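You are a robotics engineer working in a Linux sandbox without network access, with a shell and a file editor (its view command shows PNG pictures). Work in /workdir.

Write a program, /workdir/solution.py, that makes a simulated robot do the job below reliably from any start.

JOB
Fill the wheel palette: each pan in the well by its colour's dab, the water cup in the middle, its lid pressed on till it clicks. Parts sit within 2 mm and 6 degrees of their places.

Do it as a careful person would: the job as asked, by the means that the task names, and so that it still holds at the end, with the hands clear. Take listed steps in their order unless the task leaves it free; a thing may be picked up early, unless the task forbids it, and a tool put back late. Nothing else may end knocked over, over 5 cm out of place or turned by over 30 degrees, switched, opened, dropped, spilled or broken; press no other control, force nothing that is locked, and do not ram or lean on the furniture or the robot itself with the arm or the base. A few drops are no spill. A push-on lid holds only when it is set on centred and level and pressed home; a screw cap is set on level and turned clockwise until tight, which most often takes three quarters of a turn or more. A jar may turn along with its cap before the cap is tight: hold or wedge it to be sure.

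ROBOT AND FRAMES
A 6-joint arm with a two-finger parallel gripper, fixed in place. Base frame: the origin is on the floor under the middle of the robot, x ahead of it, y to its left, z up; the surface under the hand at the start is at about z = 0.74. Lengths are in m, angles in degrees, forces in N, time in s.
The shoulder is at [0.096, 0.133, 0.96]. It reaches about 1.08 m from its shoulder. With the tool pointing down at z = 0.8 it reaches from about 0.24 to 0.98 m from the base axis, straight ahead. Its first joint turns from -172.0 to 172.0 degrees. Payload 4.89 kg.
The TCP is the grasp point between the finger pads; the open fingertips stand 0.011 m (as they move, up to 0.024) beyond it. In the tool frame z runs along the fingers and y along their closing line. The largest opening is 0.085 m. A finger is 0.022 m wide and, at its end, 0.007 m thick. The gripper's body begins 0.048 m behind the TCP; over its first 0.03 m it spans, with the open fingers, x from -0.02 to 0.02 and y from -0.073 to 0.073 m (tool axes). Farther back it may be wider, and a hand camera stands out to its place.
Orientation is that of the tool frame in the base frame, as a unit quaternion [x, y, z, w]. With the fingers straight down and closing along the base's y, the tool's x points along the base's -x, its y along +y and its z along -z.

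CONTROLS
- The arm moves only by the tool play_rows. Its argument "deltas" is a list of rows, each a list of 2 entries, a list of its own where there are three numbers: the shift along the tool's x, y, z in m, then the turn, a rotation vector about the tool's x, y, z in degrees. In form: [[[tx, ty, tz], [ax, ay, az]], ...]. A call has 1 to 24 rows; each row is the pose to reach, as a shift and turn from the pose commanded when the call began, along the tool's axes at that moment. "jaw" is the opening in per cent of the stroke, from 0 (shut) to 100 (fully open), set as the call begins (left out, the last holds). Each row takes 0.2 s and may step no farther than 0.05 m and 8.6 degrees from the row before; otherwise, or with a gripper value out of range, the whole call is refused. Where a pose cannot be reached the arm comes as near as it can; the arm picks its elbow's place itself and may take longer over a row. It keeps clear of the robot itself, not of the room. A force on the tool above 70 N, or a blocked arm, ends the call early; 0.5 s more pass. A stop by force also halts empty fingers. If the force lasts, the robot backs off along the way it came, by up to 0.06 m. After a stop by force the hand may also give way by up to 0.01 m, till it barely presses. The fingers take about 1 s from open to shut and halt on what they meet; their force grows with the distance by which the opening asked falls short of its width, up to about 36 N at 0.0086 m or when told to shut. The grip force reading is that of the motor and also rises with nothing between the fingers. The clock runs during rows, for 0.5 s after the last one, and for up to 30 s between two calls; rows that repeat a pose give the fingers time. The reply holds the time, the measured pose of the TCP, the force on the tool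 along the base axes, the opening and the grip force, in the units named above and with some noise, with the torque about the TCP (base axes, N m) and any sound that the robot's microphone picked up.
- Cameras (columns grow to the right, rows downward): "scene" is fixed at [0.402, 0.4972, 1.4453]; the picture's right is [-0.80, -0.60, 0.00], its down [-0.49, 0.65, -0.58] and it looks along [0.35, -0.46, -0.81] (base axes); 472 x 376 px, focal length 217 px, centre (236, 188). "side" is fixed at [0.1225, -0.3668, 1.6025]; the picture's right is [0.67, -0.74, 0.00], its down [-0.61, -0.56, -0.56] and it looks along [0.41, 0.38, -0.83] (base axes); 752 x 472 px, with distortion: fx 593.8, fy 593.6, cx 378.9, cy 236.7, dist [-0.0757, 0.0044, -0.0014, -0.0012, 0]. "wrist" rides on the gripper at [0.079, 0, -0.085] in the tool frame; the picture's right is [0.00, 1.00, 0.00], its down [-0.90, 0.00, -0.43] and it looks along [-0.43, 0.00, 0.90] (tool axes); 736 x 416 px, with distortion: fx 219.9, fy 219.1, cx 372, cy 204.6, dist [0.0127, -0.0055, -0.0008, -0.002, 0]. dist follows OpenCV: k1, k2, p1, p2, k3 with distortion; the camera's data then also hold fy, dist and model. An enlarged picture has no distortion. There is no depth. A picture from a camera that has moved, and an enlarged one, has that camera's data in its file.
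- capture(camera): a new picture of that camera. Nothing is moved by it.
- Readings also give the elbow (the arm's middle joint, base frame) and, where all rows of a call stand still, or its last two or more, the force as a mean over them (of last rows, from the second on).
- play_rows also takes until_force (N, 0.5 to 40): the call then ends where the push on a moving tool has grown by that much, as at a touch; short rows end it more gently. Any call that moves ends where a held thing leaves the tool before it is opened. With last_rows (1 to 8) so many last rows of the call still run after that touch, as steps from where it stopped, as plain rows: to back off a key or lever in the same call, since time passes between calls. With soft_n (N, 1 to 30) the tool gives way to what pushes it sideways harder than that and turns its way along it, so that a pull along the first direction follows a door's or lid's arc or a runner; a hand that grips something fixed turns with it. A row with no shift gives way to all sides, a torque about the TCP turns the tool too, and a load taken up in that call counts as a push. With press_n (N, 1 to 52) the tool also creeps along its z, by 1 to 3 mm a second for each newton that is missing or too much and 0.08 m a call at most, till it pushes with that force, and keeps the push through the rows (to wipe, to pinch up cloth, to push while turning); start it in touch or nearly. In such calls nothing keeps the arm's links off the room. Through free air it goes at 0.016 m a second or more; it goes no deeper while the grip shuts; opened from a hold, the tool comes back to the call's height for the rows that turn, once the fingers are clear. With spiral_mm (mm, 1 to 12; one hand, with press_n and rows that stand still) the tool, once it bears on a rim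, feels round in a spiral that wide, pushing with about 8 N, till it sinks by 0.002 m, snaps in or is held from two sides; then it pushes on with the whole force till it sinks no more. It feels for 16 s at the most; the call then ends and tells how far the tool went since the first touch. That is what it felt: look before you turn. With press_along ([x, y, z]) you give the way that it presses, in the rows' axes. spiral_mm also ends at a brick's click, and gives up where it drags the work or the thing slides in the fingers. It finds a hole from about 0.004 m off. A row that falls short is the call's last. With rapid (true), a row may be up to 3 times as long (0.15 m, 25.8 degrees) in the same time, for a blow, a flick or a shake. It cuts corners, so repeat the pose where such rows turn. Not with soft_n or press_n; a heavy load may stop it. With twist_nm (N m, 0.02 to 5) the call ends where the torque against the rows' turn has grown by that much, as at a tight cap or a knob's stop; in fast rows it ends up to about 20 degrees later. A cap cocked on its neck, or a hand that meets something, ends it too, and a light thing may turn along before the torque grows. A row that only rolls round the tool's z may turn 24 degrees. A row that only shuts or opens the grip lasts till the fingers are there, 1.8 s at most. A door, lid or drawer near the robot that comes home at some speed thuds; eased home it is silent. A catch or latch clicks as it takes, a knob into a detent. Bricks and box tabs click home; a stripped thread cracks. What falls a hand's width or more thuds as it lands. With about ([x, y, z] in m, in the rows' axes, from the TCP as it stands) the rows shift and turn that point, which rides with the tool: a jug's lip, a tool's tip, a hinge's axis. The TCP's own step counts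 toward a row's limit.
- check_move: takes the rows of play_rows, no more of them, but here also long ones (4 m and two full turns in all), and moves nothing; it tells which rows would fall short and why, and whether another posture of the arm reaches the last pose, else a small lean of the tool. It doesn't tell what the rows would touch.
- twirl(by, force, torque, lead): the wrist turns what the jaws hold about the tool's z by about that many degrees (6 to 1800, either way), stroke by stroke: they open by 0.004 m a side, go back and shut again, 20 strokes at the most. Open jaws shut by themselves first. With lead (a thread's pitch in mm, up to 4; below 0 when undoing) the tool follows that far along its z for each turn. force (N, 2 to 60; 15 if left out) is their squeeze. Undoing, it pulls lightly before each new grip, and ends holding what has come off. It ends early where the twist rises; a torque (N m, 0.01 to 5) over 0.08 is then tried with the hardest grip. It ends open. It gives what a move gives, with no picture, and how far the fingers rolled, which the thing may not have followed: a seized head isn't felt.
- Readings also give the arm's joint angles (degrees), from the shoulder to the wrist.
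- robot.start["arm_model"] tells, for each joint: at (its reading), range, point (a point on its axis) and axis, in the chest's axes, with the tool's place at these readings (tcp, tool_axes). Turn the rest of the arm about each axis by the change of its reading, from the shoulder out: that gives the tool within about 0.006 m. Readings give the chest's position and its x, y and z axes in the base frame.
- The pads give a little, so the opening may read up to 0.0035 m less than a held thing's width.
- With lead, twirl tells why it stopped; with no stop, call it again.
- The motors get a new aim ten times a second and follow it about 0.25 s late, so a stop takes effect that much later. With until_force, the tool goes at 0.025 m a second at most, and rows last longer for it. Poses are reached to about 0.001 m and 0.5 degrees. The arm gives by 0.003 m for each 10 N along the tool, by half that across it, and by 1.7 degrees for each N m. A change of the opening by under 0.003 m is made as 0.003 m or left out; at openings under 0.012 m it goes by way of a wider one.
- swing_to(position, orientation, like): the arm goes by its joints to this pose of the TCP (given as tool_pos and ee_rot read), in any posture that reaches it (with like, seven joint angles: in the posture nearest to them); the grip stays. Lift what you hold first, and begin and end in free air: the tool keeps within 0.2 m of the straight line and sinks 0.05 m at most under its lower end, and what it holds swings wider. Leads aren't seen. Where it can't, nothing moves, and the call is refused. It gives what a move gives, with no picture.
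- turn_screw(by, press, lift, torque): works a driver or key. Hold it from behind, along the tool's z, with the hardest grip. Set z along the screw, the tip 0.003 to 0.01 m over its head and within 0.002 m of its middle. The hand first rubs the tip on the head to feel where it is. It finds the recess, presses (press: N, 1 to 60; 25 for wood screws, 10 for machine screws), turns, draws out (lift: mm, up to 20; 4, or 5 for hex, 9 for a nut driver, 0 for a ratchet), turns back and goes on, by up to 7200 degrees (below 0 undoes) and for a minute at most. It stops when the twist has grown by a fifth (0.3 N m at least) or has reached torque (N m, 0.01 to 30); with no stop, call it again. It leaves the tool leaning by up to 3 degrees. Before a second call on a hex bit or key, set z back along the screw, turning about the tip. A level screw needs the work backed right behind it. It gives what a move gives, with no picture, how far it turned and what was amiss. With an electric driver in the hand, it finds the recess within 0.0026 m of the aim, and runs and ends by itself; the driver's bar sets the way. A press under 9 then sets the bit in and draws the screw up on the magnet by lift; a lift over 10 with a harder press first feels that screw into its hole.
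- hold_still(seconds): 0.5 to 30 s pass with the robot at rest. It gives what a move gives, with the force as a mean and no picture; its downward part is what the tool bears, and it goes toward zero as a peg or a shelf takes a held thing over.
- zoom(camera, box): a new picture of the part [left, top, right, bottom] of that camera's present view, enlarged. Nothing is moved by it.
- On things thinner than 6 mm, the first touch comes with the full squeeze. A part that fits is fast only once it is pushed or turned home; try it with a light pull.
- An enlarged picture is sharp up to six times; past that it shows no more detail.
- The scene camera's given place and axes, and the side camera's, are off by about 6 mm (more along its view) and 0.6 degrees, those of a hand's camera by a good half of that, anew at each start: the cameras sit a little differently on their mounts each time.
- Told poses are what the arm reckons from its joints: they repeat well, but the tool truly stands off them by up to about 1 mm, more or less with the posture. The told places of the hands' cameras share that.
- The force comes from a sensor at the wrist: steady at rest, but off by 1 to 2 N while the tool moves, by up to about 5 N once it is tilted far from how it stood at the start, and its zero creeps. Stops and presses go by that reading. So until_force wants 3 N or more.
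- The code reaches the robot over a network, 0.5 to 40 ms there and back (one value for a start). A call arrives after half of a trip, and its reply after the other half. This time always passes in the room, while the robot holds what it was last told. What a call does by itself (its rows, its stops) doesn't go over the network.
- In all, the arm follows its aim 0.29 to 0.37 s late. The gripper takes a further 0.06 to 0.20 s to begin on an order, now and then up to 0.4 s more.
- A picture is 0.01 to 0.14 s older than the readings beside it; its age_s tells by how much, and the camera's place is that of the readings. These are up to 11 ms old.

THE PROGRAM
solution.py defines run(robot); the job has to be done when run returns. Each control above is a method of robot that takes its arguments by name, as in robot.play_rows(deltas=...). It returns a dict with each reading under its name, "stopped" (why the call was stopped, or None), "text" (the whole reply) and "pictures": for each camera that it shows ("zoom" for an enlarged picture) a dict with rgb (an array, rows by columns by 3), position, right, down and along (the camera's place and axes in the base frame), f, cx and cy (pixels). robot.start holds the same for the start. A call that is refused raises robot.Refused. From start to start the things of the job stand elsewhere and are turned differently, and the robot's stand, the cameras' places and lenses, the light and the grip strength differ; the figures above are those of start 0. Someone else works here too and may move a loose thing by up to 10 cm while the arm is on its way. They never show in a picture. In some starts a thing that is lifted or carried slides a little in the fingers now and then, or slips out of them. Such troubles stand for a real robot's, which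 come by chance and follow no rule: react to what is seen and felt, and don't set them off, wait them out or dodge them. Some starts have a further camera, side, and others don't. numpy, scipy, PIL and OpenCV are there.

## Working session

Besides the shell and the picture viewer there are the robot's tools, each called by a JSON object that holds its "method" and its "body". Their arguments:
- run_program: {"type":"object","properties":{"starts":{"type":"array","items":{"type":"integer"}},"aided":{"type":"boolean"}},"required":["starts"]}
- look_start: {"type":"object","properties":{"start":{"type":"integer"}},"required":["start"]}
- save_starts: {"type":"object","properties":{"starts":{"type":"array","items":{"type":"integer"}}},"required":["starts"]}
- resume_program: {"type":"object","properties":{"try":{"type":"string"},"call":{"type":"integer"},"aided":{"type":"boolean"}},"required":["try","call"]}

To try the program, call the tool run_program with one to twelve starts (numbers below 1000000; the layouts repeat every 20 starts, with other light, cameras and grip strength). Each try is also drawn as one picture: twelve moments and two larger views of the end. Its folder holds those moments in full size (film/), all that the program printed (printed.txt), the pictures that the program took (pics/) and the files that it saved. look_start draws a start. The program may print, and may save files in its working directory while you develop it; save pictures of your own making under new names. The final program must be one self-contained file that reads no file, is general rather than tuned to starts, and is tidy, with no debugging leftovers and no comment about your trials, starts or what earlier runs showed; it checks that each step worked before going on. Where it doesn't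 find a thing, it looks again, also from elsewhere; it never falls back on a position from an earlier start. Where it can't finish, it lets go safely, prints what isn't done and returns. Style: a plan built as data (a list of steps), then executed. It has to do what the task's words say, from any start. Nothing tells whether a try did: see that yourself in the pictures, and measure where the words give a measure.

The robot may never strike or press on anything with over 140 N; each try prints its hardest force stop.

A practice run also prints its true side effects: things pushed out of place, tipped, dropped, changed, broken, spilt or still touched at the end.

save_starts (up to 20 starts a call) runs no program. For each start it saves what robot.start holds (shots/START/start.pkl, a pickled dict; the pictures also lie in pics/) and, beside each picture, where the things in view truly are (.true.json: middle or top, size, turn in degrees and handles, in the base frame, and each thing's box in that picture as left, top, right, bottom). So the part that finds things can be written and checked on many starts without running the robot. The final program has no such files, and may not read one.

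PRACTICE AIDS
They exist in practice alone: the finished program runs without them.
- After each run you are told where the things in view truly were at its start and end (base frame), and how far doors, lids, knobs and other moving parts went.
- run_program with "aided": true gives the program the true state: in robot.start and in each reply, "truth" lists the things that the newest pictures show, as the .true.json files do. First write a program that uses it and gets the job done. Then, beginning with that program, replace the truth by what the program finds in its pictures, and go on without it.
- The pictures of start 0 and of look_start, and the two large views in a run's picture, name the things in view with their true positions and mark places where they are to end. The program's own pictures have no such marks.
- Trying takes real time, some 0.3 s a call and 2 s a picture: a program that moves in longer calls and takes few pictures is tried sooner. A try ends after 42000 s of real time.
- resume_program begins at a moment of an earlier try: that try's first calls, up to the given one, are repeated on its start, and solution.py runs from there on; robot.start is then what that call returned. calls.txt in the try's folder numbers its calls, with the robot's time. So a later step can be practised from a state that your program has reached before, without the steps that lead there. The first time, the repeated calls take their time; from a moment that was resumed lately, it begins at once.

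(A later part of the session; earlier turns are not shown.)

{"method": "run_program", "body": {"starts": [2,4,7,8,12,14,18,19], "aided": true}}

```text
start 2: the program ran to its end; ended at 86 s after 62 calls; force stops 0; side effects: none; picture: runs/008_start2/film.png
truly, at the start (base frame, m): red watercolour pan middle [0.564, 0.135, 0.754], turned 115.0 degrees; orange watercolour pan middle [0.534, -0.254, 0.754], turned 177.0 degrees; yellow watercolour pan middle [0.661, 0.252, 0.754], turned 22.0 degrees; green watercolour pan middle [0.513, -0.066, 0.751], turned 177.0 degrees; teal watercolour pan middle [0.653, 0.2, 0.754], turned -6.0 degrees; blue watercolour pan middle [0.587, 0.297, 0.751], turned 41.0 degrees; purple watercolour pan middle [0.601, -0.218, 0.754], turned 33.0 degrees; pink watercolour pan middle [0.574, 0.219, 0.754], turned 18.0 degrees; brown watercolour pan middle [0.727, 0.11, 0.754], turned -22.0 degrees; water cup middle [0.674, -0.184, 0.768], turned -90.0 degrees; cup lid middle [0.685, -0.264, 0.754], turned -132.0 degrees; painting cloth middle [0.661, 0.457, 0.76], its own corners [[0.643, 0.454, 0.741], [0.602, 0.376, 0.747], [0.706, 0.427, 0.741], [0.755, 0.563, 0.758]], 29% lying open; wheel palette middle [0.639, -0.024, 0.754], turned -90.0 degrees
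truly, at the end (base frame, m): red watercolour pan middle [0.564, 0.135, 0.754], turned 115.0 degrees; orange watercolour pan middle [0.534, -0.254, 0.754], turned 177.0 degrees; yellow watercolour pan middle [0.661, 0.252, 0.754], turned 22.0 degrees; green watercolour pan middle [0.513, -0.066, 0.751], turned 177.0 degrees; teal watercolour pan middle [0.653, 0.2, 0.754], turned -6.0 degrees; blue watercolour pan middle [0.587, 0.297, 0.751], turned 41.0 degrees; purple watercolour pan middle [0.601, -0.218, 0.754], turned 33.0 degrees; pink watercolour pan middle [0.574, 0.219, 0.754], turned 18.0 degrees; brown watercolour pan middle [0.727, 0.11, 0.754], turned -22.0 degrees; water cup middle [0.674, -0.184, 0.768], turned -90.0 degrees; cup lid middle [0.685, -0.264, 0.754], turned -132.0 degrees; painting cloth middle [0.661, 0.457, 0.76], its own corners [[0.643, 0.454, 0.741], [0.602, 0.376, 0.747], [0.706, 0.427, 0.741], [0.755, 0.563, 0.758]], 29% lying open; wheel palette middle [0.639, -0.024, 0.754], turned -90.0 degrees; palette project board middle [0.644, -0.024, 0.744], turned -90.0 degrees; address label middle [0.637, 0.682, 0.815], turned -90.0 degrees; label feeder middle [0.675, 0.682, 0.777], turned -90.0 degrees
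5, 0.754], 'size': [0.031, 0.02, 0.012], 'yaw': 115.0, 'tilt': 0, 'foot_top_z': [0.748, 0.76]}, {'name': 'orange watercolour pan', 'centre': [0.534, -0.254, 0.754], 'size': [0.031, 0.02, 0.012], 'yaw': 177.0, 'tilt': 0, 'foot_top_z': [0.748, 0.76]}, {'name': 'yellow watercolour pan', 'centre': [0.661, 0.252, 0.754], 'size': [0.031, 0.02, 0.012], 'yaw': 22.0, 'tilt': 0, 'foot_top_z': [0.748, 0.76]}, {'name': 'green watercolour pan', 'centre': [0.513, -0.066, 0.751], 'size': [0.031, 0.02, 0.012], 'yaw': 177.0, 'tilt': 20, 'foot_top_z': [0.74, 0.761]}, {'name': 'teal watercolour pan', 'centre': [0.653, 0.2, 0.754], 'size': [0.031, 0.02, 0.012], 'yaw': -6.0, 'tilt': 0, 'foot_top_z': [0.748, 0.76]}, {'name': 'blue watercolour pan', 'centre': [0.587, 0.297, 0.751], 'size': [0.031, 0.02, 0.012], 'yaw': 41.0, 'tilt': 18, 'foot_top_z': [0.74, 0.762]}, {'name': 'purple watercolour pan', 'centre': [0.601, -0.218, 0.754], 'size': [0.031, 0.02, 0.012], 'yaw': 33.0, 'tilt': 0, 'foot_top_z': [0.748, 0.76]}, {'name': 'pink watercolour pan', 'centre': [0.574, 0.219, 0.754], 'size': [0.031, 0.02, 0.012], 'yaw': 18.0, 'tilt': 0, 'foot_top_z': [0.748, 0.76]}, {'name': 'brown watercolour pan', 'centre': [0.727, 0.11, 0.754], 'size': [0.031, 0.02, 0.012], 'yaw': -22.0, 'tilt': 0, 'foot_top_z': [0.748, 0.76]}, {'name': 'water cup', 'centre': [0.674, -0.184, 0.768], 'size': [0.044, 0.044, 0.04], 'yaw': -90.0, 'tilt': 0, 'foot_top_z': [0.748, 0.788]}, {'name': 'cup lid', 'centre': [0.685, -0.264, 0.754], 'size': [0.051, 0.05, 0.012], 'yaw': -132.0, 'tilt': 0, 'foot_top_z': [0.748, 0.76]}, {'name': 'painting cloth', 'centre': [0.661, 0.457, 0.76], 'corners': [[0.588, 0.495, 0.749], [0.602, 0.376, 0.747], [0.727, 0.377, 0.747], [0.755, 0.563, 0.758]], 'top_z': 0.794, 'own_corners': [[0.643, 0.454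, 0.741], [0.602, 0.376, 0.747], [0.706, 0.427, 0.741], [0.755, 0.563, 0.758]], 'lies_open': 0.29}, {'name': 'wheel palette', 'centre': [0.639, -0.024, 0.754], 'size': [0.195, 0.194, 0.012], 'yaw': -90.0, 'tilt': 0, 'foot_top_z': [0.748, 0.76]}, {'name': 'palette project board', 'centre': [0.644, -0.024, 0.744], 'size': [0.62, 0.24, 0.008], 'yaw': -90.0, 'tilt': 0, 'foot_top_z': [0.74, 0.748]}, {'name': 'address label', 'centre': [0.637, 0.682, 0.815], 'size': [0.06, 0.09, 0.0], 'yaw': -90.0, 'tilt': 0, 'foot_top_z': [0.814, 0.816]}, {'name': 'label feeder', 'centre': [0.675, 0.682, 0.777], 'size': [0.12, 0.118, 0.075], 'yaw': -90.0, 'tilt': 0, 'foot_top_z': [0.74, 0.815]}], 'pictures': {}}

start 4: the program ran to its end; ended at 85 s after 62 calls; force stops 0; side effects: none; picture: runs/008_start4/film.png
truly, at the start (base frame, m): red watercolour pan middle [0.676, 0.161, 0.754], turned -88.0 degrees; orange watercolour pan middle [0.764, -0.308, 0.754], turned 106.0 degrees; yellow watercolour pan middle [0.864, 0.278, 0.754], turned 5.0 degrees; green watercolour pan middle [0.696, -0.173, 0.754], turned -139.0 degrees; teal watercolour pan middle [0.846, 0.199, 0.754], turned -69.0 degrees; blue watercolour pan middle [0.724, 0.241, 0.754], turned 9.0 degrees; purple watercolour pan middle [0.724, -0.229, 0.754], turned -5.0 degrees; pink watercolour pan middle [0.693, 0.201, 0.754], turned 1.0 degrees; brown watercolour pan middle [0.856, 0.149, 0.754], turned 138.0 degrees; water cup middle [0.857, -0.18, 0.768], turned 134.0 degrees; cup lid middle [0.891, -0.26, 0.754], turned 40.0 degrees
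truly, at the end (base frame, m): red watercolour pan middle [0.676, 0.161, 0.754], turned -88.0 degrees; orange watercolour pan middle [0.764, -0.308, 0.754], turned 106.0 degrees; yellow watercolour pan middle [0.864, 0.278, 0.754], turned 5.0 degrees; green watercolour pan middle [0.696, -0.173, 0.754], turned -139.0 degrees; teal watercolour pan middle [0.846, 0.199, 0.754], turned -69.0 degrees; blue watercolour pan middle [0.724, 0.241, 0.754], turned 9.0 degrees; purple watercolour pan middle [0.724, -0.229, 0.754], turned -5.0 degrees; pink watercolour pan middle [0.693, 0.201, 0.754], turned 1.0 degrees; brown watercolour pan middle [0.856, 0.149, 0.754], turned 138.0 degrees; water cup middle [0.857, -0.18, 0.768], turned 134.0 degrees; cup lid middle [0.891, -0.26, 0.754], turned 40.0 degrees; painting cloth middle [0.811, 0.457, 0.76], its own corners [[0.793, 0.454, 0.741], [0.752, 0.376, 0.747], [0.856, 0.427, 0.741], [0.906, 0.563, 0.758]], 29% lying open; palette leaflet middle [1.033, 0.048, 0.873], turned -92.0 degrees; wheel palette middle [0.789, -0.024, 0.754], turned -90.0 degrees; palette project board middle [0.794, -0.024, 0.744], turned -90.0 degrees; label feeder middle [0.825, 0.682, 0.777], turned -90.0 degrees
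1, 0.754], 'size': [0.031, 0.02, 0.012], 'yaw': -88.0, 'tilt': 0, 'foot_top_z': [0.748, 0.76]}, {'name': 'orange watercolour pan', 'centre': [0.764, -0.308, 0.754], 'size': [0.031, 0.02, 0.012], 'yaw': 106.0, 'tilt': 0, 'foot_top_z': [0.748, 0.76]}, {'name': 'yellow watercolour pan', 'centre': [0.864, 0.278, 0.754], 'size': [0.031, 0.02, 0.012], 'yaw': 5.0, 'tilt': 0, 'foot_top_z': [0.748, 0.76]}, {'name': 'green watercolour pan', 'centre': [0.696, -0.173, 0.754], 'size': [0.031, 0.02, 0.012], 'yaw': -139.0, 'tilt': 0, 'foot_top_z': [0.748, 0.76]}, {'name': 'teal watercolour pan', 'centre': [0.846, 0.199, 0.754], 'size': [0.031, 0.02, 0.012], 'yaw': -69.0, 'tilt': 0, 'foot_top_z': [0.748, 0.76]}, {'name': 'blue watercolour pan', 'centre': [0.724, 0.241, 0.754], 'size': [0.031, 0.02, 0.012], 'yaw': 9.0, 'tilt': 0, 'foot_top_z': [0.748, 0.76]}, {'name': 'purple watercolour pan', 'centre': [0.724, -0.229, 0.754], 'size': [0.031, 0.02, 0.012], 'yaw': -5.0, 'tilt': 0, 'foot_top_z': [0.748, 0.76]}, {'name': 'pink watercolour pan', 'centre': [0.693, 0.201, 0.754], 'size': [0.031, 0.02, 0.012], 'yaw': 1.0, 'tilt': 0, 'foot_top_z': [0.748, 0.76]}, {'name': 'brown watercolour pan', 'centre': [0.856, 0.149, 0.754], 'size': [0.031, 0.02, 0.012], 'yaw': 138.0, 'tilt': 0, 'foot_top_z': [0.748, 0.76]}, {'name': 'water cup', 'centre': [0.857, -0.18, 0.768], 'size': [0.044, 0.044, 0.04], 'yaw': 134.0, 'tilt': 0, 'foot_top_z': [0.748, 0.788]}, {'name': 'cup lid', 'centre': [0.891, -0.26, 0.754], 'size': [0.051, 0.05, 0.012], 'yaw': 40.0, 'tilt': 0, 'foot_top_z': [0.748, 0.76]}, {'name': 'painting cloth', 'centre': [0.811, 0.457, 0.76], 'corners': [[0.738, 0.494, 0.749], [0.752, 0.376, 0.747], [0.877, 0.376, 0.747], [0.906, 0.563, 0.758]], 'top_z': 0.794, 'own_corners': [[0.793, 0.454, 0.741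], [0.752, 0.376, 0.747], [0.856, 0.427, 0.741], [0.906, 0.563, 0.758]], 'lies_open': 0.29}, {'name': 'palette leaflet', 'centre': [1.033, 0.048, 0.873], 'size': [0.42, 0.193, 0.265], 'yaw': -92.0, 'tilt': 0, 'foot_top_z': [0.74, 1.005]}, {'name': 'wheel palette', 'centre': [0.789, -0.024, 0.754], 'size': [0.195, 0.194, 0.012], 'yaw': -90.0, 'tilt': 0, 'foot_top_z': [0.748, 0.76]}, {'name': 'palette project board', 'centre': [0.794, -0.024, 0.744], 'size': [0.62, 0.24, 0.008], 'yaw': -90.0, 'tilt': 0, 'foot_top_z': [0.74, 0.748]}, {'name': 'label feeder', 'centre': [0.825, 0.682, 0.777], 'size': [0.12, 0.118, 0.075], 'yaw': -90.0, 'tilt': 0, 'foot_top_z': [0.74, 0.815]}], 'pictures': {}}

start 7: the program ran to its end; ended at 85 s after 62 calls; force stops 0; side effects: none; picture: runs/008_start7/film.png
truly, at the start (base frame, m): red watercolour pan middle [0.575, 0.198, 0.754], turned -2.0 degrees; orange watercolour pan middle [0.545, -0.28, 0.754], turned 86.0 degrees; yellow watercolour pan middle [0.699, 0.341, 0.752], turned 64.0 degrees; green watercolour pan middle [0.574, -0.119, 0.754], turned 9.0 degrees; teal watercolour pan middle [0.661, 0.242, 0.754], turned 93.0 degrees; blue watercolour pan middle [0.623, 0.312, 0.754], turned -17.0 degrees; purple watercolour pan middle [0.542, -0.177, 0.754], turned 30.0 degrees; pink watercolour pan middle [0.574, 0.231, 0.754], turned 2.0 degrees; brown watercolour pan middle [0.752, 0.19, 0.754], turned -105.0 degrees; water cup middle [0.701, -0.125, 0.768], turned 9.0 degrees; cup lid middle [0.677, -0.272, 0.754], turned 63.0 degrees; painting cloth middle [0.661, 0.507, 0.76], its own corners [[0.643, 0.504, 0.741], [0.602, 0.426, 0.747], [0.706, 0.477, 0.741], [0.756, 0.613, 0.758]],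 29% lying open
truly, at the end (base frame, m): red watercolour pan middle [0.575, 0.198, 0.754], turned -2.0 degrees; orange watercolour pan middle [0.545, -0.28, 0.754], turned 86.0 degrees; yellow watercolour pan middle [0.699, 0.341, 0.752], turned 64.0 degrees; green watercolour pan middle [0.574, -0.119, 0.754], turned 9.0 degrees; teal watercolour pan middle [0.661, 0.242, 0.754], turned 93.0 degrees; blue watercolour pan middle [0.623, 0.312, 0.754], turned -17.0 degrees; purple watercolour pan middle [0.542, -0.177, 0.754], turned 30.0 degrees; pink watercolour pan middle [0.574, 0.231, 0.754], turned 2.0 degrees; brown watercolour pan middle [0.752, 0.19, 0.754], turned -105.0 degrees; water cup middle [0.701, -0.125, 0.768], turned 9.0 degrees; cup lid middle [0.677, -0.272, 0.754], turned 63.0 degrees; painting cloth middle [0.661, 0.507, 0.76], its own corners [[0.643, 0.504, 0.741], [0.602, 0.426, 0.747], [0.706, 0.477, 0.741], [0.756, 0.613, 0.758]], 29% lying open; wheel palette middle [0.639, 0.026, 0.754], turned -90.0 degrees; palette project board middle [0.644, 0.026, 0.744], turned -90.0 degrees; label feeder middle [0.675, 0.732, 0.777], turned -90.0 degrees; palette leaflet middle [0.888, -0.035, 0.873], turned -91.0 degrees
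75, 0.198, 0.754], 'size': [0.031, 0.02, 0.012], 'yaw': -2.0, 'tilt': 0, 'foot_top_z': [0.748, 0.76]}, {'name': 'orange watercolour pan', 'centre': [0.545, -0.28, 0.754], 'size': [0.031, 0.02, 0.012], 'yaw': 86.0, 'tilt': 0, 'foot_top_z': [0.748, 0.76]}, {'name': 'yellow watercolour pan', 'centre': [0.699, 0.341, 0.752], 'size': [0.031, 0.02, 0.012], 'yaw': 64.0, 'tilt': 23, 'foot_top_z': [0.739, 0.765]}, {'name': 'green watercolour pan', 'centre': [0.574, -0.119, 0.754], 'size': [0.031, 0.02, 0.012], 'yaw': 9.0, 'tilt': 0, 'foot_top_z': [0.748, 0.76]}, {'name': 'teal watercolour pan', 'centre': [0.661, 0.242, 0.754], 'size': [0.031, 0.02, 0.012], 'yaw': 93.0, 'tilt': 0, 'foot_top_z': [0.748, 0.76]}, {'name': 'blue watercolour pan', 'centre': [0.623, 0.312, 0.754], 'size': [0.031, 0.02, 0.012], 'yaw': -17.0, 'tilt': 0, 'foot_top_z': [0.748, 0.76]}, {'name': 'purple watercolour pan', 'centre': [0.542, -0.177, 0.754], 'size': [0.031, 0.02, 0.012], 'yaw': 30.0, 'tilt': 0, 'foot_top_z': [0.748, 0.76]}, {'name': 'pink watercolour pan', 'centre': [0.574, 0.231, 0.754], 'size': [0.031, 0.02, 0.012], 'yaw': 2.0, 'tilt': 0, 'foot_top_z': [0.748, 0.76]}, {'name': 'brown watercolour pan', 'centre': [0.752, 0.19, 0.754], 'size': [0.031, 0.02, 0.012], 'yaw': -105.0, 'tilt': 0, 'foot_top_z': [0.748, 0.76]}, {'name': 'water cup', 'centre': [0.701, -0.125, 0.768], 'size': [0.044, 0.044, 0.04], 'yaw': 9.0, 'tilt': 0, 'foot_top_z': [0.748, 0.788]}, {'name': 'cup lid', 'centre': [0.677, -0.272, 0.754], 'size': [0.051, 0.05, 0.012], 'yaw': 63.0, 'tilt': 0, 'foot_top_z': [0.748, 0.76]}, {'name': 'painting cloth', 'centre': [0.661, 0.507, 0.76], 'corners': [[0.588, 0.544, 0.749], [0.602, 0.426, 0.747], [0.727, 0.426, 0.747], [0.756, 0.613, 0.758]], 'top_z': 0.794, 'own_corners': [[0.643, 0.504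, 0.741], [0.602, 0.426, 0.747], [0.706, 0.477, 0.741], [0.756, 0.613, 0.758]], 'lies_open': 0.29}, {'name': 'wheel palette', 'centre': [0.639, 0.026, 0.754], 'size': [0.195, 0.194, 0.012], 'yaw': -90.0, 'tilt': 0, 'foot_top_z': [0.748, 0.76]}, {'name': 'palette project board', 'centre': [0.644, 0.026, 0.744], 'size': [0.62, 0.24, 0.008], 'yaw': -90.0, 'tilt': 0, 'foot_top_z': [0.74, 0.748]}, {'name': 'label feeder', 'centre': [0.675, 0.732, 0.777], 'size': [0.12, 0.118, 0.075], 'yaw': -90.0, 'tilt': 0, 'foot_top_z': [0.74, 0.815]}, {'name': 'address label', 'centre': [0.637, 0.732, 0.815], 'size': [0.06, 0.09, 0.0], 'yaw': -90.0, 'tilt': 0, 'foot_top_z': [0.814, 0.816]}], 'pictures': {}}

start 8: the program ran to its end; ended at 84 s after 62 calls; force stops 0; side effects: none; picture: runs/008_start8/film.png
truly, at the start (base frame, m): red watercolour pan middle [0.635, 0.282, 0.754], turned 117.0 degrees; orange watercolour pan middle [0.661, -0.157, 0.754], turned 176.0 degrees; yellow watercolour pan middle [0.721, 0.441, 0.752], turned 108.0 degrees; green watercolour pan middle [0.674, -0.019, 0.754], turned 9.0 degrees; teal watercolour pan middle [0.793, 0.32, 0.754], turned 136.0 degrees; blue watercolour pan middle [0.611, 0.369, 0.751], turned 16.0 degrees; purple watercolour pan middle [0.674, -0.079, 0.754], turned -5.0 degrees; pink watercolour pan middle [0.674, 0.331, 0.754], turned 2.0 degrees; brown watercolour pan middle [0.744, 0.271, 0.754], turned -1.0 degrees; water cup middle [0.742, -0.054, 0.768], turned 45.0 degrees; cup lid middle [0.748, -0.177, 0.754], turned 38.0 degrees
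truly, at the end (base frame, m): red watercolour pan middle [0.635, 0.282, 0.754], turned 117.0 degrees; orange watercolour pan middle [0.661, -0.157, 0.754], turned 176.0 degrees; yellow watercolour pan middle [0.721, 0.441, 0.752], turned 108.0 degrees; green watercolour pan middle [0.674, -0.019, 0.754], turned 9.0 degrees; teal watercolour pan middle [0.793, 0.32, 0.754], turned 136.0 degrees; blue watercolour pan middle [0.611, 0.369, 0.751], turned 16.0 degrees; purple watercolour pan middle [0.674, -0.079, 0.754], turned -5.0 degrees; pink watercolour pan middle [0.674, 0.331, 0.754], turned 2.0 degrees; brown watercolour pan middle [0.744, 0.271, 0.754], turned -1.0 degrees; water cup middle [0.742, -0.054, 0.768], turned 45.0 degrees; cup lid middle [0.748, -0.177, 0.754], turned 38.0 degrees; painting cloth middle [0.761, 0.607, 0.76], its own corners [[0.743, 0.604, 0.741], [0.702, 0.526, 0.747], [0.806, 0.577, 0.741], [0.855, 0.713, 0.758]], 29% lying open; wheel palette middle [0.739, 0.126, 0.754], turned -90.0 degrees; palette project board middle [0.744, 0.126, 0.744], turned -90.0 degrees; label feeder middle [0.775, 0.832, 0.777], turned -90.0 degrees; palette leaflet middle [0.989, 0.117, 0.873], turned -89.0 degrees
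2, 0.754], 'size': [0.031, 0.02, 0.012], 'yaw': 117.0, 'tilt': 0, 'foot_top_z': [0.748, 0.76]}, {'name': 'orange watercolour pan', 'centre': [0.661, -0.157, 0.754], 'size': [0.031, 0.02, 0.012], 'yaw': 176.0, 'tilt': 0, 'foot_top_z': [0.748, 0.76]}, {'name': 'yellow watercolour pan', 'centre': [0.721, 0.441, 0.752], 'size': [0.031, 0.02, 0.012], 'yaw': 108.0, 'tilt': 25, 'foot_top_z': [0.739, 0.765]}, {'name': 'green watercolour pan', 'centre': [0.674, -0.019, 0.754], 'size': [0.031, 0.02, 0.012], 'yaw': 9.0, 'tilt': 0, 'foot_top_z': [0.748, 0.76]}, {'name': 'teal watercolour pan', 'centre': [0.793, 0.32, 0.754], 'size': [0.031, 0.02, 0.012], 'yaw': 136.0, 'tilt': 0, 'foot_top_z': [0.748, 0.76]}, {'name': 'blue watercolour pan', 'centre': [0.611, 0.369, 0.751], 'size': [0.031, 0.02, 0.012], 'yaw': 16.0, 'tilt': 20, 'foot_top_z': [0.74, 0.761]}, {'name': 'purple watercolour pan', 'centre': [0.674, -0.079, 0.754], 'size': [0.031, 0.02, 0.012], 'yaw': -5.0, 'tilt': 0, 'foot_top_z': [0.748, 0.76]}, {'name': 'pink watercolour pan', 'centre': [0.674, 0.331, 0.754], 'size': [0.031, 0.02, 0.012], 'yaw': 2.0, 'tilt': 0, 'foot_top_z': [0.748, 0.76]}, {'name': 'brown watercolour pan', 'centre': [0.744, 0.271, 0.754], 'size': [0.031, 0.02, 0.012], 'yaw': -1.0, 'tilt': 0, 'foot_top_z': [0.748, 0.76]}, {'name': 'water cup', 'centre': [0.742, -0.054, 0.768], 'size': [0.044, 0.044, 0.04], 'yaw': 45.0, 'tilt': 0, 'foot_top_z': [0.748, 0.788]}, {'name': 'cup lid', 'centre': [0.748, -0.177, 0.754], 'size': [0.051, 0.05, 0.012], 'yaw': 38.0, 'tilt': 0, 'foot_top_z': [0.748, 0.76]}, {'name': 'painting cloth', 'centre': [0.761, 0.607, 0.76], 'corners': [[0.688, 0.645, 0.749], [0.702, 0.526, 0.747], [0.827, 0.527, 0.747], [0.855, 0.713, 0.758]], 'top_z': 0.794, 'own_corners': [[0.743, 0.604, 0.741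], [0.702, 0.526, 0.747], [0.806, 0.577, 0.741], [0.855, 0.713, 0.758]], 'lies_open': 0.29}, {'name': 'wheel palette', 'centre': [0.739, 0.126, 0.754], 'size': [0.195, 0.194, 0.012], 'yaw': -90.0, 'tilt': 0, 'foot_top_z': [0.748, 0.76]}, {'name': 'palette project board', 'centre': [0.744, 0.126, 0.744], 'size': [0.62, 0.24, 0.008], 'yaw': -90.0, 'tilt': 0, 'foot_top_z': [0.74, 0.748]}, {'name': 'label feeder', 'centre': [0.775, 0.832, 0.777], 'size': [0.12, 0.118, 0.075], 'yaw': -90.0, 'tilt': 0, 'foot_top_z': [0.74, 0.815]}, {'name': 'palette leaflet', 'centre': [0.989, 0.117, 0.873], 'size': [0.42, 0.193, 0.265], 'yaw': -89.0, 'tilt': 0, 'foot_top_z': [0.74, 1.005]}], 'pictures': {}}

start 12: the program ran to its end; ended at 84 s after 62 calls; force stops 0; side effects: none; picture: runs/008_start12/film.png
truly, at the start (base frame, m): red watercolour pan middle [0.624, 0.092, 0.754], turned -125.0 degrees; orange watercolour pan middle [0.611, -0.396, 0.746], turned -174.0 degrees; yellow watercolour pan middle [0.662, 0.231, 0.754], turned 77.0 degrees; green watercolour pan middle [0.594, -0.214, 0.754], turned -90.0 degrees; teal watercolour pan middle [0.685, 0.145, 0.754], turned 102.0 degrees; blue watercolour pan middle [0.572, 0.244, 0.75], turned -170.0 degrees; purple watercolour pan middle [0.621, -0.269, 0.754], turned 92.0 degrees; pink watercolour pan middle [0.617, 0.171, 0.754], turned 176.0 degrees; brown watercolour pan middle [0.81, 0.101, 0.754], turned -13.0 degrees; water cup middle [0.692, -0.22, 0.768], turned 103.0 degrees; cup lid middle [0.774, -0.31, 0.754], turned 60.0 degrees
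truly, at the end (base frame, m): red watercolour pan middle [0.624, 0.092, 0.754], turned -125.0 degrees; orange watercolour pan middle [0.611, -0.396, 0.746], turned -174.0 degrees; yellow watercolour pan middle [0.662, 0.231, 0.754], turned 77.0 degrees; green watercolour pan middle [0.594, -0.214, 0.754], turned -90.0 degrees; teal watercolour pan middle [0.685, 0.145, 0.754], turned 102.0 degrees; blue watercolour pan middle [0.572, 0.244, 0.75], turned -170.0 degrees; purple watercolour pan middle [0.621, -0.269, 0.754], turned 92.0 degrees; pink watercolour pan middle [0.617, 0.171, 0.754], turned 176.0 degrees; brown watercolour pan middle [0.81, 0.101, 0.754], turned -13.0 degrees; water cup middle [0.692, -0.22, 0.768], turned 103.0 degrees; cup lid middle [0.774, -0.31, 0.754], turned 60.0 degrees; painting cloth middle [0.711, 0.407, 0.76], its own corners [[0.693, 0.404, 0.741], [0.652, 0.326, 0.747], [0.756, 0.377, 0.741], [0.806, 0.513, 0.758]], 29% lying open; wheel palette middle [0.689, -0.074, 0.754], turned -90.0 degrees; palette project board middle [0.694, -0.074, 0.744], turned -90.0 degrees; address label middle [0.687, 0.632, 0.815], turned -90.0 degrees; label feeder middle [0.725, 0.632, 0.777], turned -90.0 degrees
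 0.754], 'size': [0.031, 0.02, 0.012], 'yaw': -125.0, 'tilt': 0, 'foot_top_z': [0.748, 0.76]}, {'name': 'orange watercolour pan', 'centre': [0.611, -0.396, 0.746], 'size': [0.031, 0.02, 0.012], 'yaw': -174.0, 'tilt': 0, 'foot_top_z': [0.74, 0.752]}, {'name': 'yellow watercolour pan', 'centre': [0.662, 0.231, 0.754], 'size': [0.031, 0.02, 0.012], 'yaw': 77.0, 'tilt': 0, 'foot_top_z': [0.748, 0.76]}, {'name': 'green watercolour pan', 'centre': [0.594, -0.214, 0.754], 'size': [0.031, 0.02, 0.012], 'yaw': -90.0, 'tilt': 0, 'foot_top_z': [0.748, 0.76]}, {'name': 'teal watercolour pan', 'centre': [0.685, 0.145, 0.754], 'size': [0.031, 0.02, 0.012], 'yaw': 102.0, 'tilt': 0, 'foot_top_z': [0.748, 0.76]}, {'name': 'blue watercolour pan', 'centre': [0.572, 0.244, 0.75], 'size': [0.031, 0.02, 0.012], 'yaw': -170.0, 'tilt': 31, 'foot_top_z': [0.739, 0.76]}, {'name': 'purple watercolour pan', 'centre': [0.621, -0.269, 0.754], 'size': [0.031, 0.02, 0.012], 'yaw': 92.0, 'tilt': 0, 'foot_top_z': [0.748, 0.76]}, {'name': 'pink watercolour pan', 'centre': [0.617, 0.171, 0.754], 'size': [0.031, 0.02, 0.012], 'yaw': 176.0, 'tilt': 0, 'foot_top_z': [0.748, 0.76]}, {'name': 'brown watercolour pan', 'centre': [0.81, 0.101, 0.754], 'size': [0.031, 0.02, 0.012], 'yaw': -13.0, 'tilt': 0, 'foot_top_z': [0.748, 0.76]}, {'name': 'water cup', 'centre': [0.692, -0.22, 0.768], 'size': [0.044, 0.044, 0.04], 'yaw': 103.0, 'tilt': 0, 'foot_top_z': [0.748, 0.788]}, {'name': 'cup lid', 'centre': [0.774, -0.31, 0.754], 'size': [0.051, 0.05, 0.012], 'yaw': 60.0, 'tilt': 0, 'foot_top_z': [0.748, 0.76]}, {'name': 'painting cloth', 'centre': [0.711, 0.407, 0.76], 'corners': [[0.638, 0.444, 0.749], [0.652, 0.326, 0.747], [0.777, 0.326, 0.747], [0.806, 0.513, 0.758]], 'top_z': 0.794, 'own_corners': [[0.693, 0.404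, 0.741], [0.652, 0.326, 0.747], [0.756, 0.377, 0.741], [0.806, 0.513, 0.758]], 'lies_open': 0.29}, {'name': 'wheel palette', 'centre': [0.689, -0.074, 0.754], 'size': [0.195, 0.194, 0.012], 'yaw': -90.0, 'tilt': 0, 'foot_top_z': [0.748, 0.76]}, {'name': 'palette project board', 'centre': [0.694, -0.074, 0.744], 'size': [0.62, 0.24, 0.008], 'yaw': -90.0, 'tilt': 0, 'foot_top_z': [0.74, 0.748]}, {'name': 'address label', 'centre': [0.687, 0.632, 0.815], 'size': [0.06, 0.09, 0.0], 'yaw': -90.0, 'tilt': 0, 'foot_top_z': [0.814, 0.816]}, {'name': 'label feeder', 'centre': [0.725, 0.632, 0.777], 'size': [0.12, 0.118, 0.075], 'yaw': -90.0, 'tilt': 0, 'foot_top_z': [0.74, 0.815]}], 'pictures': {}}

start 14: the program ran to its end; ended at 86 s after 62 calls; force stops 0; side effects: none; picture: runs/008_start14/film.png
truly, at the start (base frame, m): red watercolour pan middle [0.5, 0.092, 0.746], turned -99.0 degrees; orange watercolour pan middle [0.658, -0.211, 0.754], turned -57.0 degrees; yellow watercolour pan middle [0.732, 0.346, 0.754], turned 136.0 degrees; green watercolour pan middle [0.66, -0.057, 0.754], turned 5.0 degrees; teal watercolour pan middle [0.712, 0.292, 0.754], turned -165.0 degrees; blue watercolour pan middle [0.595, 0.335, 0.754], turned -102.0 degrees; purple watercolour pan middle [0.626, -0.144, 0.754], turned 141.0 degrees; pink watercolour pan middle [0.649, 0.279, 0.754], turned 170.0 degrees; brown watercolour pan middle [0.694, 0.221, 0.754], turned -1.0 degrees; water cup middle [0.745, -0.1, 0.768], turned 104.0 degrees; cup lid middle [0.804, -0.21, 0.754], turned -1.0 degrees
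truly, at the end (base frame, m): red watercolour pan middle [0.5, 0.092, 0.746], turned -99.0 degrees; orange watercolour pan middle [0.658, -0.211, 0.754], turned -57.0 degrees; yellow watercolour pan middle [0.732, 0.346, 0.754], turned 136.0 degrees; green watercolour pan middle [0.66, -0.057, 0.754], turned 5.0 degrees; teal watercolour pan middle [0.712, 0.292, 0.754], turned -165.0 degrees; blue watercolour pan middle [0.595, 0.335, 0.754], turned -102.0 degrees; purple watercolour pan middle [0.626, -0.144, 0.754], turned 141.0 degrees; pink watercolour pan middle [0.649, 0.279, 0.754], turned 170.0 degrees; brown watercolour pan middle [0.694, 0.221, 0.754], turned -1.0 degrees; water cup middle [0.745, -0.1, 0.768], turned 104.0 degrees; cup lid middle [0.804, -0.21, 0.754], turned -1.0 degrees; painting cloth middle [0.711, 0.557, 0.76], its own corners [[0.693, 0.554, 0.741], [0.652, 0.476, 0.747], [0.756, 0.527, 0.741], [0.805, 0.663, 0.758]], 29% lying open; wheel palette middle [0.689, 0.076, 0.754], turned -90.0 degrees; palette project board middle [0.694, 0.076, 0.744], turned -90.0 degrees; palette leaflet middle [0.965, 0.025, 0.873], turned -91.0 degrees; label feeder middle [0.725, 0.782, 0.777], turned -90.0 degrees
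, 0.746], 'size': [0.031, 0.02, 0.012], 'yaw': -99.0, 'tilt': 0, 'foot_top_z': [0.74, 0.752]}, {'name': 'orange watercolour pan', 'centre': [0.658, -0.211, 0.754], 'size': [0.031, 0.02, 0.012], 'yaw': -57.0, 'tilt': 0, 'foot_top_z': [0.748, 0.76]}, {'name': 'yellow watercolour pan', 'centre': [0.732, 0.346, 0.754], 'size': [0.031, 0.02, 0.012], 'yaw': 136.0, 'tilt': 0, 'foot_top_z': [0.748, 0.76]}, {'name': 'green watercolour pan', 'centre': [0.66, -0.057, 0.754], 'size': [0.031, 0.02, 0.012], 'yaw': 5.0, 'tilt': 0, 'foot_top_z': [0.748, 0.76]}, {'name': 'teal watercolour pan', 'centre': [0.712, 0.292, 0.754], 'size': [0.031, 0.02, 0.012], 'yaw': -165.0, 'tilt': 0, 'foot_top_z': [0.748, 0.76]}, {'name': 'blue watercolour pan', 'centre': [0.595, 0.335, 0.754], 'size': [0.031, 0.02, 0.012], 'yaw': -102.0, 'tilt': 0, 'foot_top_z': [0.748, 0.76]}, {'name': 'purple watercolour pan', 'centre': [0.626, -0.144, 0.754], 'size': [0.031, 0.02, 0.012], 'yaw': 141.0, 'tilt': 0, 'foot_top_z': [0.748, 0.76]}, {'name': 'pink watercolour pan', 'centre': [0.649, 0.279, 0.754], 'size': [0.031, 0.02, 0.012], 'yaw': 170.0, 'tilt': 0, 'foot_top_z': [0.748, 0.76]}, {'name': 'brown watercolour pan', 'centre': [0.694, 0.221, 0.754], 'size': [0.031, 0.02, 0.012], 'yaw': -1.0, 'tilt': 0, 'foot_top_z': [0.748, 0.76]}, {'name': 'water cup', 'centre': [0.745, -0.1, 0.768], 'size': [0.044, 0.044, 0.04], 'yaw': 104.0, 'tilt': 0, 'foot_top_z': [0.748, 0.788]}, {'name': 'cup lid', 'centre': [0.804, -0.21, 0.754], 'size': [0.051, 0.05, 0.012], 'yaw': -1.0, 'tilt': 0, 'foot_top_z': [0.748, 0.76]}, {'name': 'painting cloth', 'centre': [0.711, 0.557, 0.76], 'corners': [[0.638, 0.595, 0.749], [0.652, 0.476, 0.747], [0.777, 0.477, 0.747], [0.805, 0.663, 0.758]], 'top_z': 0.794, 'own_corners': [[0.693, 0.554, 0.741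], [0.652, 0.476, 0.747], [0.756, 0.527, 0.741], [0.805, 0.663, 0.758]], 'lies_open': 0.29}, {'name': 'wheel palette', 'centre': [0.689, 0.076, 0.754], 'size': [0.195, 0.194, 0.012], 'yaw': -90.0, 'tilt': 0, 'foot_top_z': [0.748, 0.76]}, {'name': 'palette project board', 'centre': [0.694, 0.076, 0.744], 'size': [0.62, 0.24, 0.008], 'yaw': -90.0, 'tilt': 0, 'foot_top_z': [0.74, 0.748]}, {'name': 'palette leaflet', 'centre': [0.965, 0.025, 0.873], 'size': [0.42, 0.193, 0.265], 'yaw': -91.0, 'tilt': 0, 'foot_top_z': [0.74, 1.005]}, {'name': 'label feeder', 'centre': [0.725, 0.782, 0.777], 'size': [0.12, 0.118, 0.075], 'yaw': -90.0, 'tilt': 0, 'foot_top_z': [0.74, 0.815]}], 'pictures': {}}

start 18: the program ran to its end; ended at 85 s after 62 calls; force stops 0; side effects: none; picture: runs/008_start18/film.png
truly, at the start (base frame, m): red watercolour pan middle [0.696, 0.109, 0.754], turned -160.0 degrees; orange watercolour pan middle [0.77, -0.332, 0.754], turned -55.0 degrees; yellow watercolour pan middle [0.856, 0.219, 0.754], turned -79.0 degrees; green watercolour pan middle [0.686, -0.182, 0.754], turned -131.0 degrees; teal watercolour pan middle [0.822, 0.159, 0.754], turned -104.0 degrees; blue watercolour pan middle [0.689, 0.265, 0.754], turned 68.0 degrees; purple watercolour pan middle [0.681, -0.231, 0.754], turned 18.0 degrees; pink watercolour pan middle [0.724, 0.181, 0.754], turned 2.0 degrees; brown watercolour pan middle [0.88, 0.113, 0.754], turned -31.0 degrees; water cup middle [0.865, -0.211, 0.768], turned 81.0 degrees; cup lid middle [0.876, -0.349, 0.751], turned 84.0 degrees; wheel palette middle [0.789, -0.024, 0.754], turned -90.0 degrees; palette project board middle [0.794, -0.024, 0.744], turned -90.0 degrees
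truly, at the end (base frame, m): red watercolour pan middle [0.696, 0.109, 0.754], turned -160.0 degrees; orange watercolour pan middle [0.77, -0.332, 0.754], turned -55.0 degrees; yellow watercolour pan middle [0.856, 0.219, 0.754], turned -79.0 degrees; green watercolour pan middle [0.686, -0.182, 0.754], turned -131.0 degrees; teal watercolour pan middle [0.822, 0.159, 0.754], turned -104.0 degrees; blue watercolour pan middle [0.689, 0.265, 0.754], turned 68.0 degrees; purple watercolour pan middle [0.681, -0.231, 0.754], turned 18.0 degrees; pink watercolour pan middle [0.724, 0.181, 0.754], turned 2.0 degrees; brown watercolour pan middle [0.88, 0.113, 0.754], turned -31.0 degrees; water cup middle [0.865, -0.211, 0.768], turned 81.0 degrees; cup lid middle [0.876, -0.349, 0.751], turned 84.0 degrees; painting cloth middle [0.811, 0.457, 0.76], its own corners [[0.793, 0.454, 0.741], [0.752, 0.376, 0.747], [0.856, 0.427, 0.741], [0.906, 0.563, 0.758]], 29% lying open; wheel palette middle [0.789, -0.024, 0.754], turned -90.0 degrees; palette project board middle [0.794, -0.024, 0.744], turned -90.0 degrees; palette leaflet middle [1.06, 0.02, 0.873], turned -93.0 degrees; address label middle [0.787, 0.682, 0.815], turned -90.0 degrees
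0.754], 'size': [0.031, 0.02, 0.012], 'yaw': -160.0, 'tilt': 0, 'foot_top_z': [0.748, 0.76]}, {'name': 'orange watercolour pan', 'centre': [0.77, -0.332, 0.754], 'size': [0.031, 0.02, 0.012], 'yaw': -55.0, 'tilt': 0, 'foot_top_z': [0.748, 0.76]}, {'name': 'yellow watercolour pan', 'centre': [0.856, 0.219, 0.754], 'size': [0.031, 0.02, 0.012], 'yaw': -79.0, 'tilt': 0, 'foot_top_z': [0.748, 0.76]}, {'name': 'green watercolour pan', 'centre': [0.686, -0.182, 0.754], 'size': [0.031, 0.02, 0.012], 'yaw': -131.0, 'tilt': 0, 'foot_top_z': [0.748, 0.76]}, {'name': 'teal watercolour pan', 'centre': [0.822, 0.159, 0.754], 'size': [0.031, 0.02, 0.012], 'yaw': -104.0, 'tilt': 0, 'foot_top_z': [0.748, 0.76]}, {'name': 'blue watercolour pan', 'centre': [0.689, 0.265, 0.754], 'size': [0.031, 0.02, 0.012], 'yaw': 68.0, 'tilt': 0, 'foot_top_z': [0.748, 0.76]}, {'name': 'purple watercolour pan', 'centre': [0.681, -0.231, 0.754], 'size': [0.031, 0.02, 0.012], 'yaw': 18.0, 'tilt': 0, 'foot_top_z': [0.748, 0.76]}, {'name': 'pink watercolour pan', 'centre': [0.724, 0.181, 0.754], 'size': [0.031, 0.02, 0.012], 'yaw': 2.0, 'tilt': 0, 'foot_top_z': [0.748, 0.76]}, {'name': 'brown watercolour pan', 'centre': [0.88, 0.113, 0.754], 'size': [0.031, 0.02, 0.012], 'yaw': -31.0, 'tilt': 0, 'foot_top_z': [0.748, 0.76]}, {'name': 'water cup', 'centre': [0.865, -0.211, 0.768], 'size': [0.044, 0.044, 0.04], 'yaw': 81.0, 'tilt': 0, 'foot_top_z': [0.748, 0.788]}, {'name': 'cup lid', 'centre': [0.876, -0.349, 0.751], 'size': [0.051, 0.05, 0.012], 'yaw': 84.0, 'tilt': 12, 'foot_top_z': [0.739, 0.763]}, {'name': 'painting cloth', 'centre': [0.811, 0.457, 0.76], 'corners': [[0.738, 0.494, 0.749], [0.752, 0.376, 0.747], [0.877, 0.376, 0.747], [0.906, 0.563, 0.758]], 'top_z': 0.794, 'own_corners': [[0.793, 0.454,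 0.741], [0.752, 0.376, 0.747], [0.856, 0.427, 0.741], [0.906, 0.563, 0.758]], 'lies_open': 0.29}, {'name': 'wheel palette', 'centre': [0.789, -0.024, 0.754], 'size': [0.195, 0.194, 0.012], 'yaw': -90.0, 'tilt': 0, 'foot_top_z': [0.748, 0.76]}, {'name': 'palette project board', 'centre': [0.794, -0.024, 0.744], 'size': [0.62, 0.24, 0.008], 'yaw': -90.0, 'tilt': 0, 'foot_top_z': [0.74, 0.748]}, {'name': 'palette leaflet', 'centre': [1.06, 0.02, 0.873], 'size': [0.42, 0.193, 0.265], 'yaw': -93.0, 'tilt': 0, 'foot_top_z': [0.74, 1.005]}, {'name': 'address label', 'centre': [0.787, 0.682, 0.815], 'size': [0.06, 0.09, 0.0], 'yaw': -90.0, 'tilt': 0, 'foot_top_z': [0.814, 0.816]}], 'pictures': {}}

start 19: the program ran to its end; ended at 81 s after 62 calls; force stops 0; side effects: none; picture: runs/008_start19/film.png
truly, at the start (base frame, m): red watercolour pan middle [0.436, 0.221, 0.746], turned 78.0 degrees; orange watercolour pan middle [0.599, -0.216, 0.754], turned 94.0 degrees; yellow watercolour pan middle [0.664, 0.385, 0.754], turned -90.0 degrees; green watercolour pan middle [0.574, -0.069, 0.754], turned 9.0 degrees; teal watercolour pan middle [0.644, 0.281, 0.754], turned 8.0 degrees; blue watercolour pan middle [0.52, 0.324, 0.753], turned -27.0 degrees; purple watercolour pan middle [0.574, -0.129, 0.754], turned -5.0 degrees; pink watercolour pan middle [0.574, 0.281, 0.754], turned 2.0 degrees; brown watercolour pan middle [0.644, 0.221, 0.754], turned -1.0 degrees; water cup middle [0.691, -0.081, 0.768], turned 83.0 degrees; cup lid middle [0.654, -0.227, 0.754], turned 6.0 degrees; wheel palette middle [0.639, 0.076, 0.754], turned -90.0 degrees; palette project board middle [0.644, 0.076, 0.744], turned -90.0 degrees
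truly, at the end (base frame, m): red watercolour pan middle [0.436, 0.221, 0.746], turned 78.0 degrees; orange watercolour pan middle [0.599, -0.216, 0.754], turned 94.0 degrees; yellow watercolour pan middle [0.664, 0.385, 0.754], turned -90.0 degrees; green watercolour pan middle [0.574, -0.069, 0.754], turned 9.0 degrees; teal watercolour pan middle [0.644, 0.281, 0.754], turned 8.0 degrees; blue watercolour pan middle [0.52, 0.324, 0.753], turned -27.0 degrees; purple watercolour pan middle [0.574, -0.129, 0.754], turned -5.0 degrees; pink watercolour pan middle [0.574, 0.281, 0.754], turned 2.0 degrees; brown watercolour pan middle [0.644, 0.221, 0.754], turned -1.0 degrees; water cup middle [0.691, -0.081, 0.768], turned 83.0 degrees; cup lid middle [0.654, -0.227, 0.754], turned 6.0 degrees; painting cloth middle [0.661, 0.557, 0.76], its own corners [[0.643, 0.554, 0.741], [0.602, 0.476, 0.747], [0.706, 0.527, 0.741], [0.756, 0.663, 0.758]], 29% lying open; wheel palette middle [0.639, 0.076, 0.754], turned -90.0 degrees; palette project board middle [0.644, 0.076, 0.744], turned -90.0 degrees; palette leaflet middle [0.916, 0.103, 0.873], turned -89.0 degrees
 0.221, 0.746], 'size': [0.031, 0.02, 0.012], 'yaw': 78.0, 'tilt': 0, 'foot_top_z': [0.74, 0.752]}, {'name': 'orange watercolour pan', 'centre': [0.599, -0.216, 0.754], 'size': [0.031, 0.02, 0.012], 'yaw': 94.0, 'tilt': 0, 'foot_top_z': [0.748, 0.76]}, {'name': 'yellow watercolour pan', 'centre': [0.664, 0.385, 0.754], 'size': [0.031, 0.02, 0.012], 'yaw': -90.0, 'tilt': 0, 'foot_top_z': [0.748, 0.76]}, {'name': 'green watercolour pan', 'centre': [0.574, -0.069, 0.754], 'size': [0.031, 0.02, 0.012], 'yaw': 9.0, 'tilt': 0, 'foot_top_z': [0.748, 0.76]}, {'name': 'teal watercolour pan', 'centre': [0.644, 0.281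, 0.754], 'size': [0.031, 0.02, 0.012], 'yaw': 8.0, 'tilt': 0, 'foot_top_z': [0.748, 0.76]}, {'name': 'blue watercolour pan', 'centre': [0.52, 0.324, 0.753], 'size': [0.031, 0.02, 0.012], 'yaw': -27.0, 'tilt': 25, 'foot_top_z': [0.739, 0.766]}, {'name': 'purple watercolour pan', 'centre': [0.574, -0.129, 0.754], 'size': [0.031, 0.02, 0.012], 'yaw': -5.0, 'tilt': 0, 'foot_top_z': [0.748, 0.76]}, {'name': 'pink watercolour pan', 'centre': [0.574, 0.281, 0.754], 'size': [0.031, 0.02, 0.012], 'yaw': 2.0, 'tilt': 0, 'foot_top_z': [0.748, 0.76]}, {'name': 'brown watercolour pan', 'centre': [0.644, 0.221, 0.754], 'size': [0.031, 0.02, 0.012], 'yaw': -1.0, 'tilt': 0, 'foot_top_z': [0.748, 0.76]}, {'name': 'water cup', 'centre': [0.691, -0.081, 0.768], 'size': [0.044, 0.044, 0.04], 'yaw': 83.0, 'tilt': 0, 'foot_top_z': [0.748, 0.788]}, {'name': 'cup lid', 'centre': [0.654, -0.227, 0.754], 'size': [0.051, 0.05, 0.012], 'yaw': 6.0, 'tilt': 0, 'foot_top_z': [0.748, 0.76]}, {'name': 'painting cloth', 'centre': [0.661, 0.557, 0.76], 'corners': [[0.588, 0.594, 0.749], [0.602, 0.476, 0.747], [0.727, 0.476, 0.747], [0.756, 0.663, 0.758]], 'top_z': 0.794, 'own_corners': [[0.643, 0.554, 0.741], [0.602, 0.476, 0.747], [0.706, 0.527, 0.741], [0.756, 0.663, 0.758]], 'lies_open': 0.29}, {'name': 'wheel palette', 'centre': [0.639, 0.076, 0.754], 'size': [0.195, 0.194, 0.012], 'yaw': -90.0, 'tilt': 0, 'foot_top_z': [0.748, 0.76]}, {'name': 'palette project board', 'centre': [0.644, 0.076, 0.744], 'size': [0.62, 0.24, 0.008], 'yaw': -90.0, 'tilt': 0, 'foot_top_z': [0.74, 0.748]}, {'name': 'palette leaflet', 'centre': [0.916, 0.103, 0.873], 'size': [0.42, 0.193, 0.265], 'yaw': -89.0, 'tilt': 0, 'foot_top_z': [0.74, 1.005]}, {'name': 'label feeder', 'centre': [0.675, 0.782, 0.777], 'size': [0.12, 0.118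, 0.075], 'yaw': -90.0, 'tilt': 0, 'foot_top_z': [0.74, 0.815]}], 'pictures': {}}
```

```bash
ls /workdir/runs
```

```text
002_start1
003_start1
004_start0
005_start0
006_start0
007_start0
008_start12
008_start14
008_start18
008_start19
008_start2
008_start4
008_start7
008_start8
```

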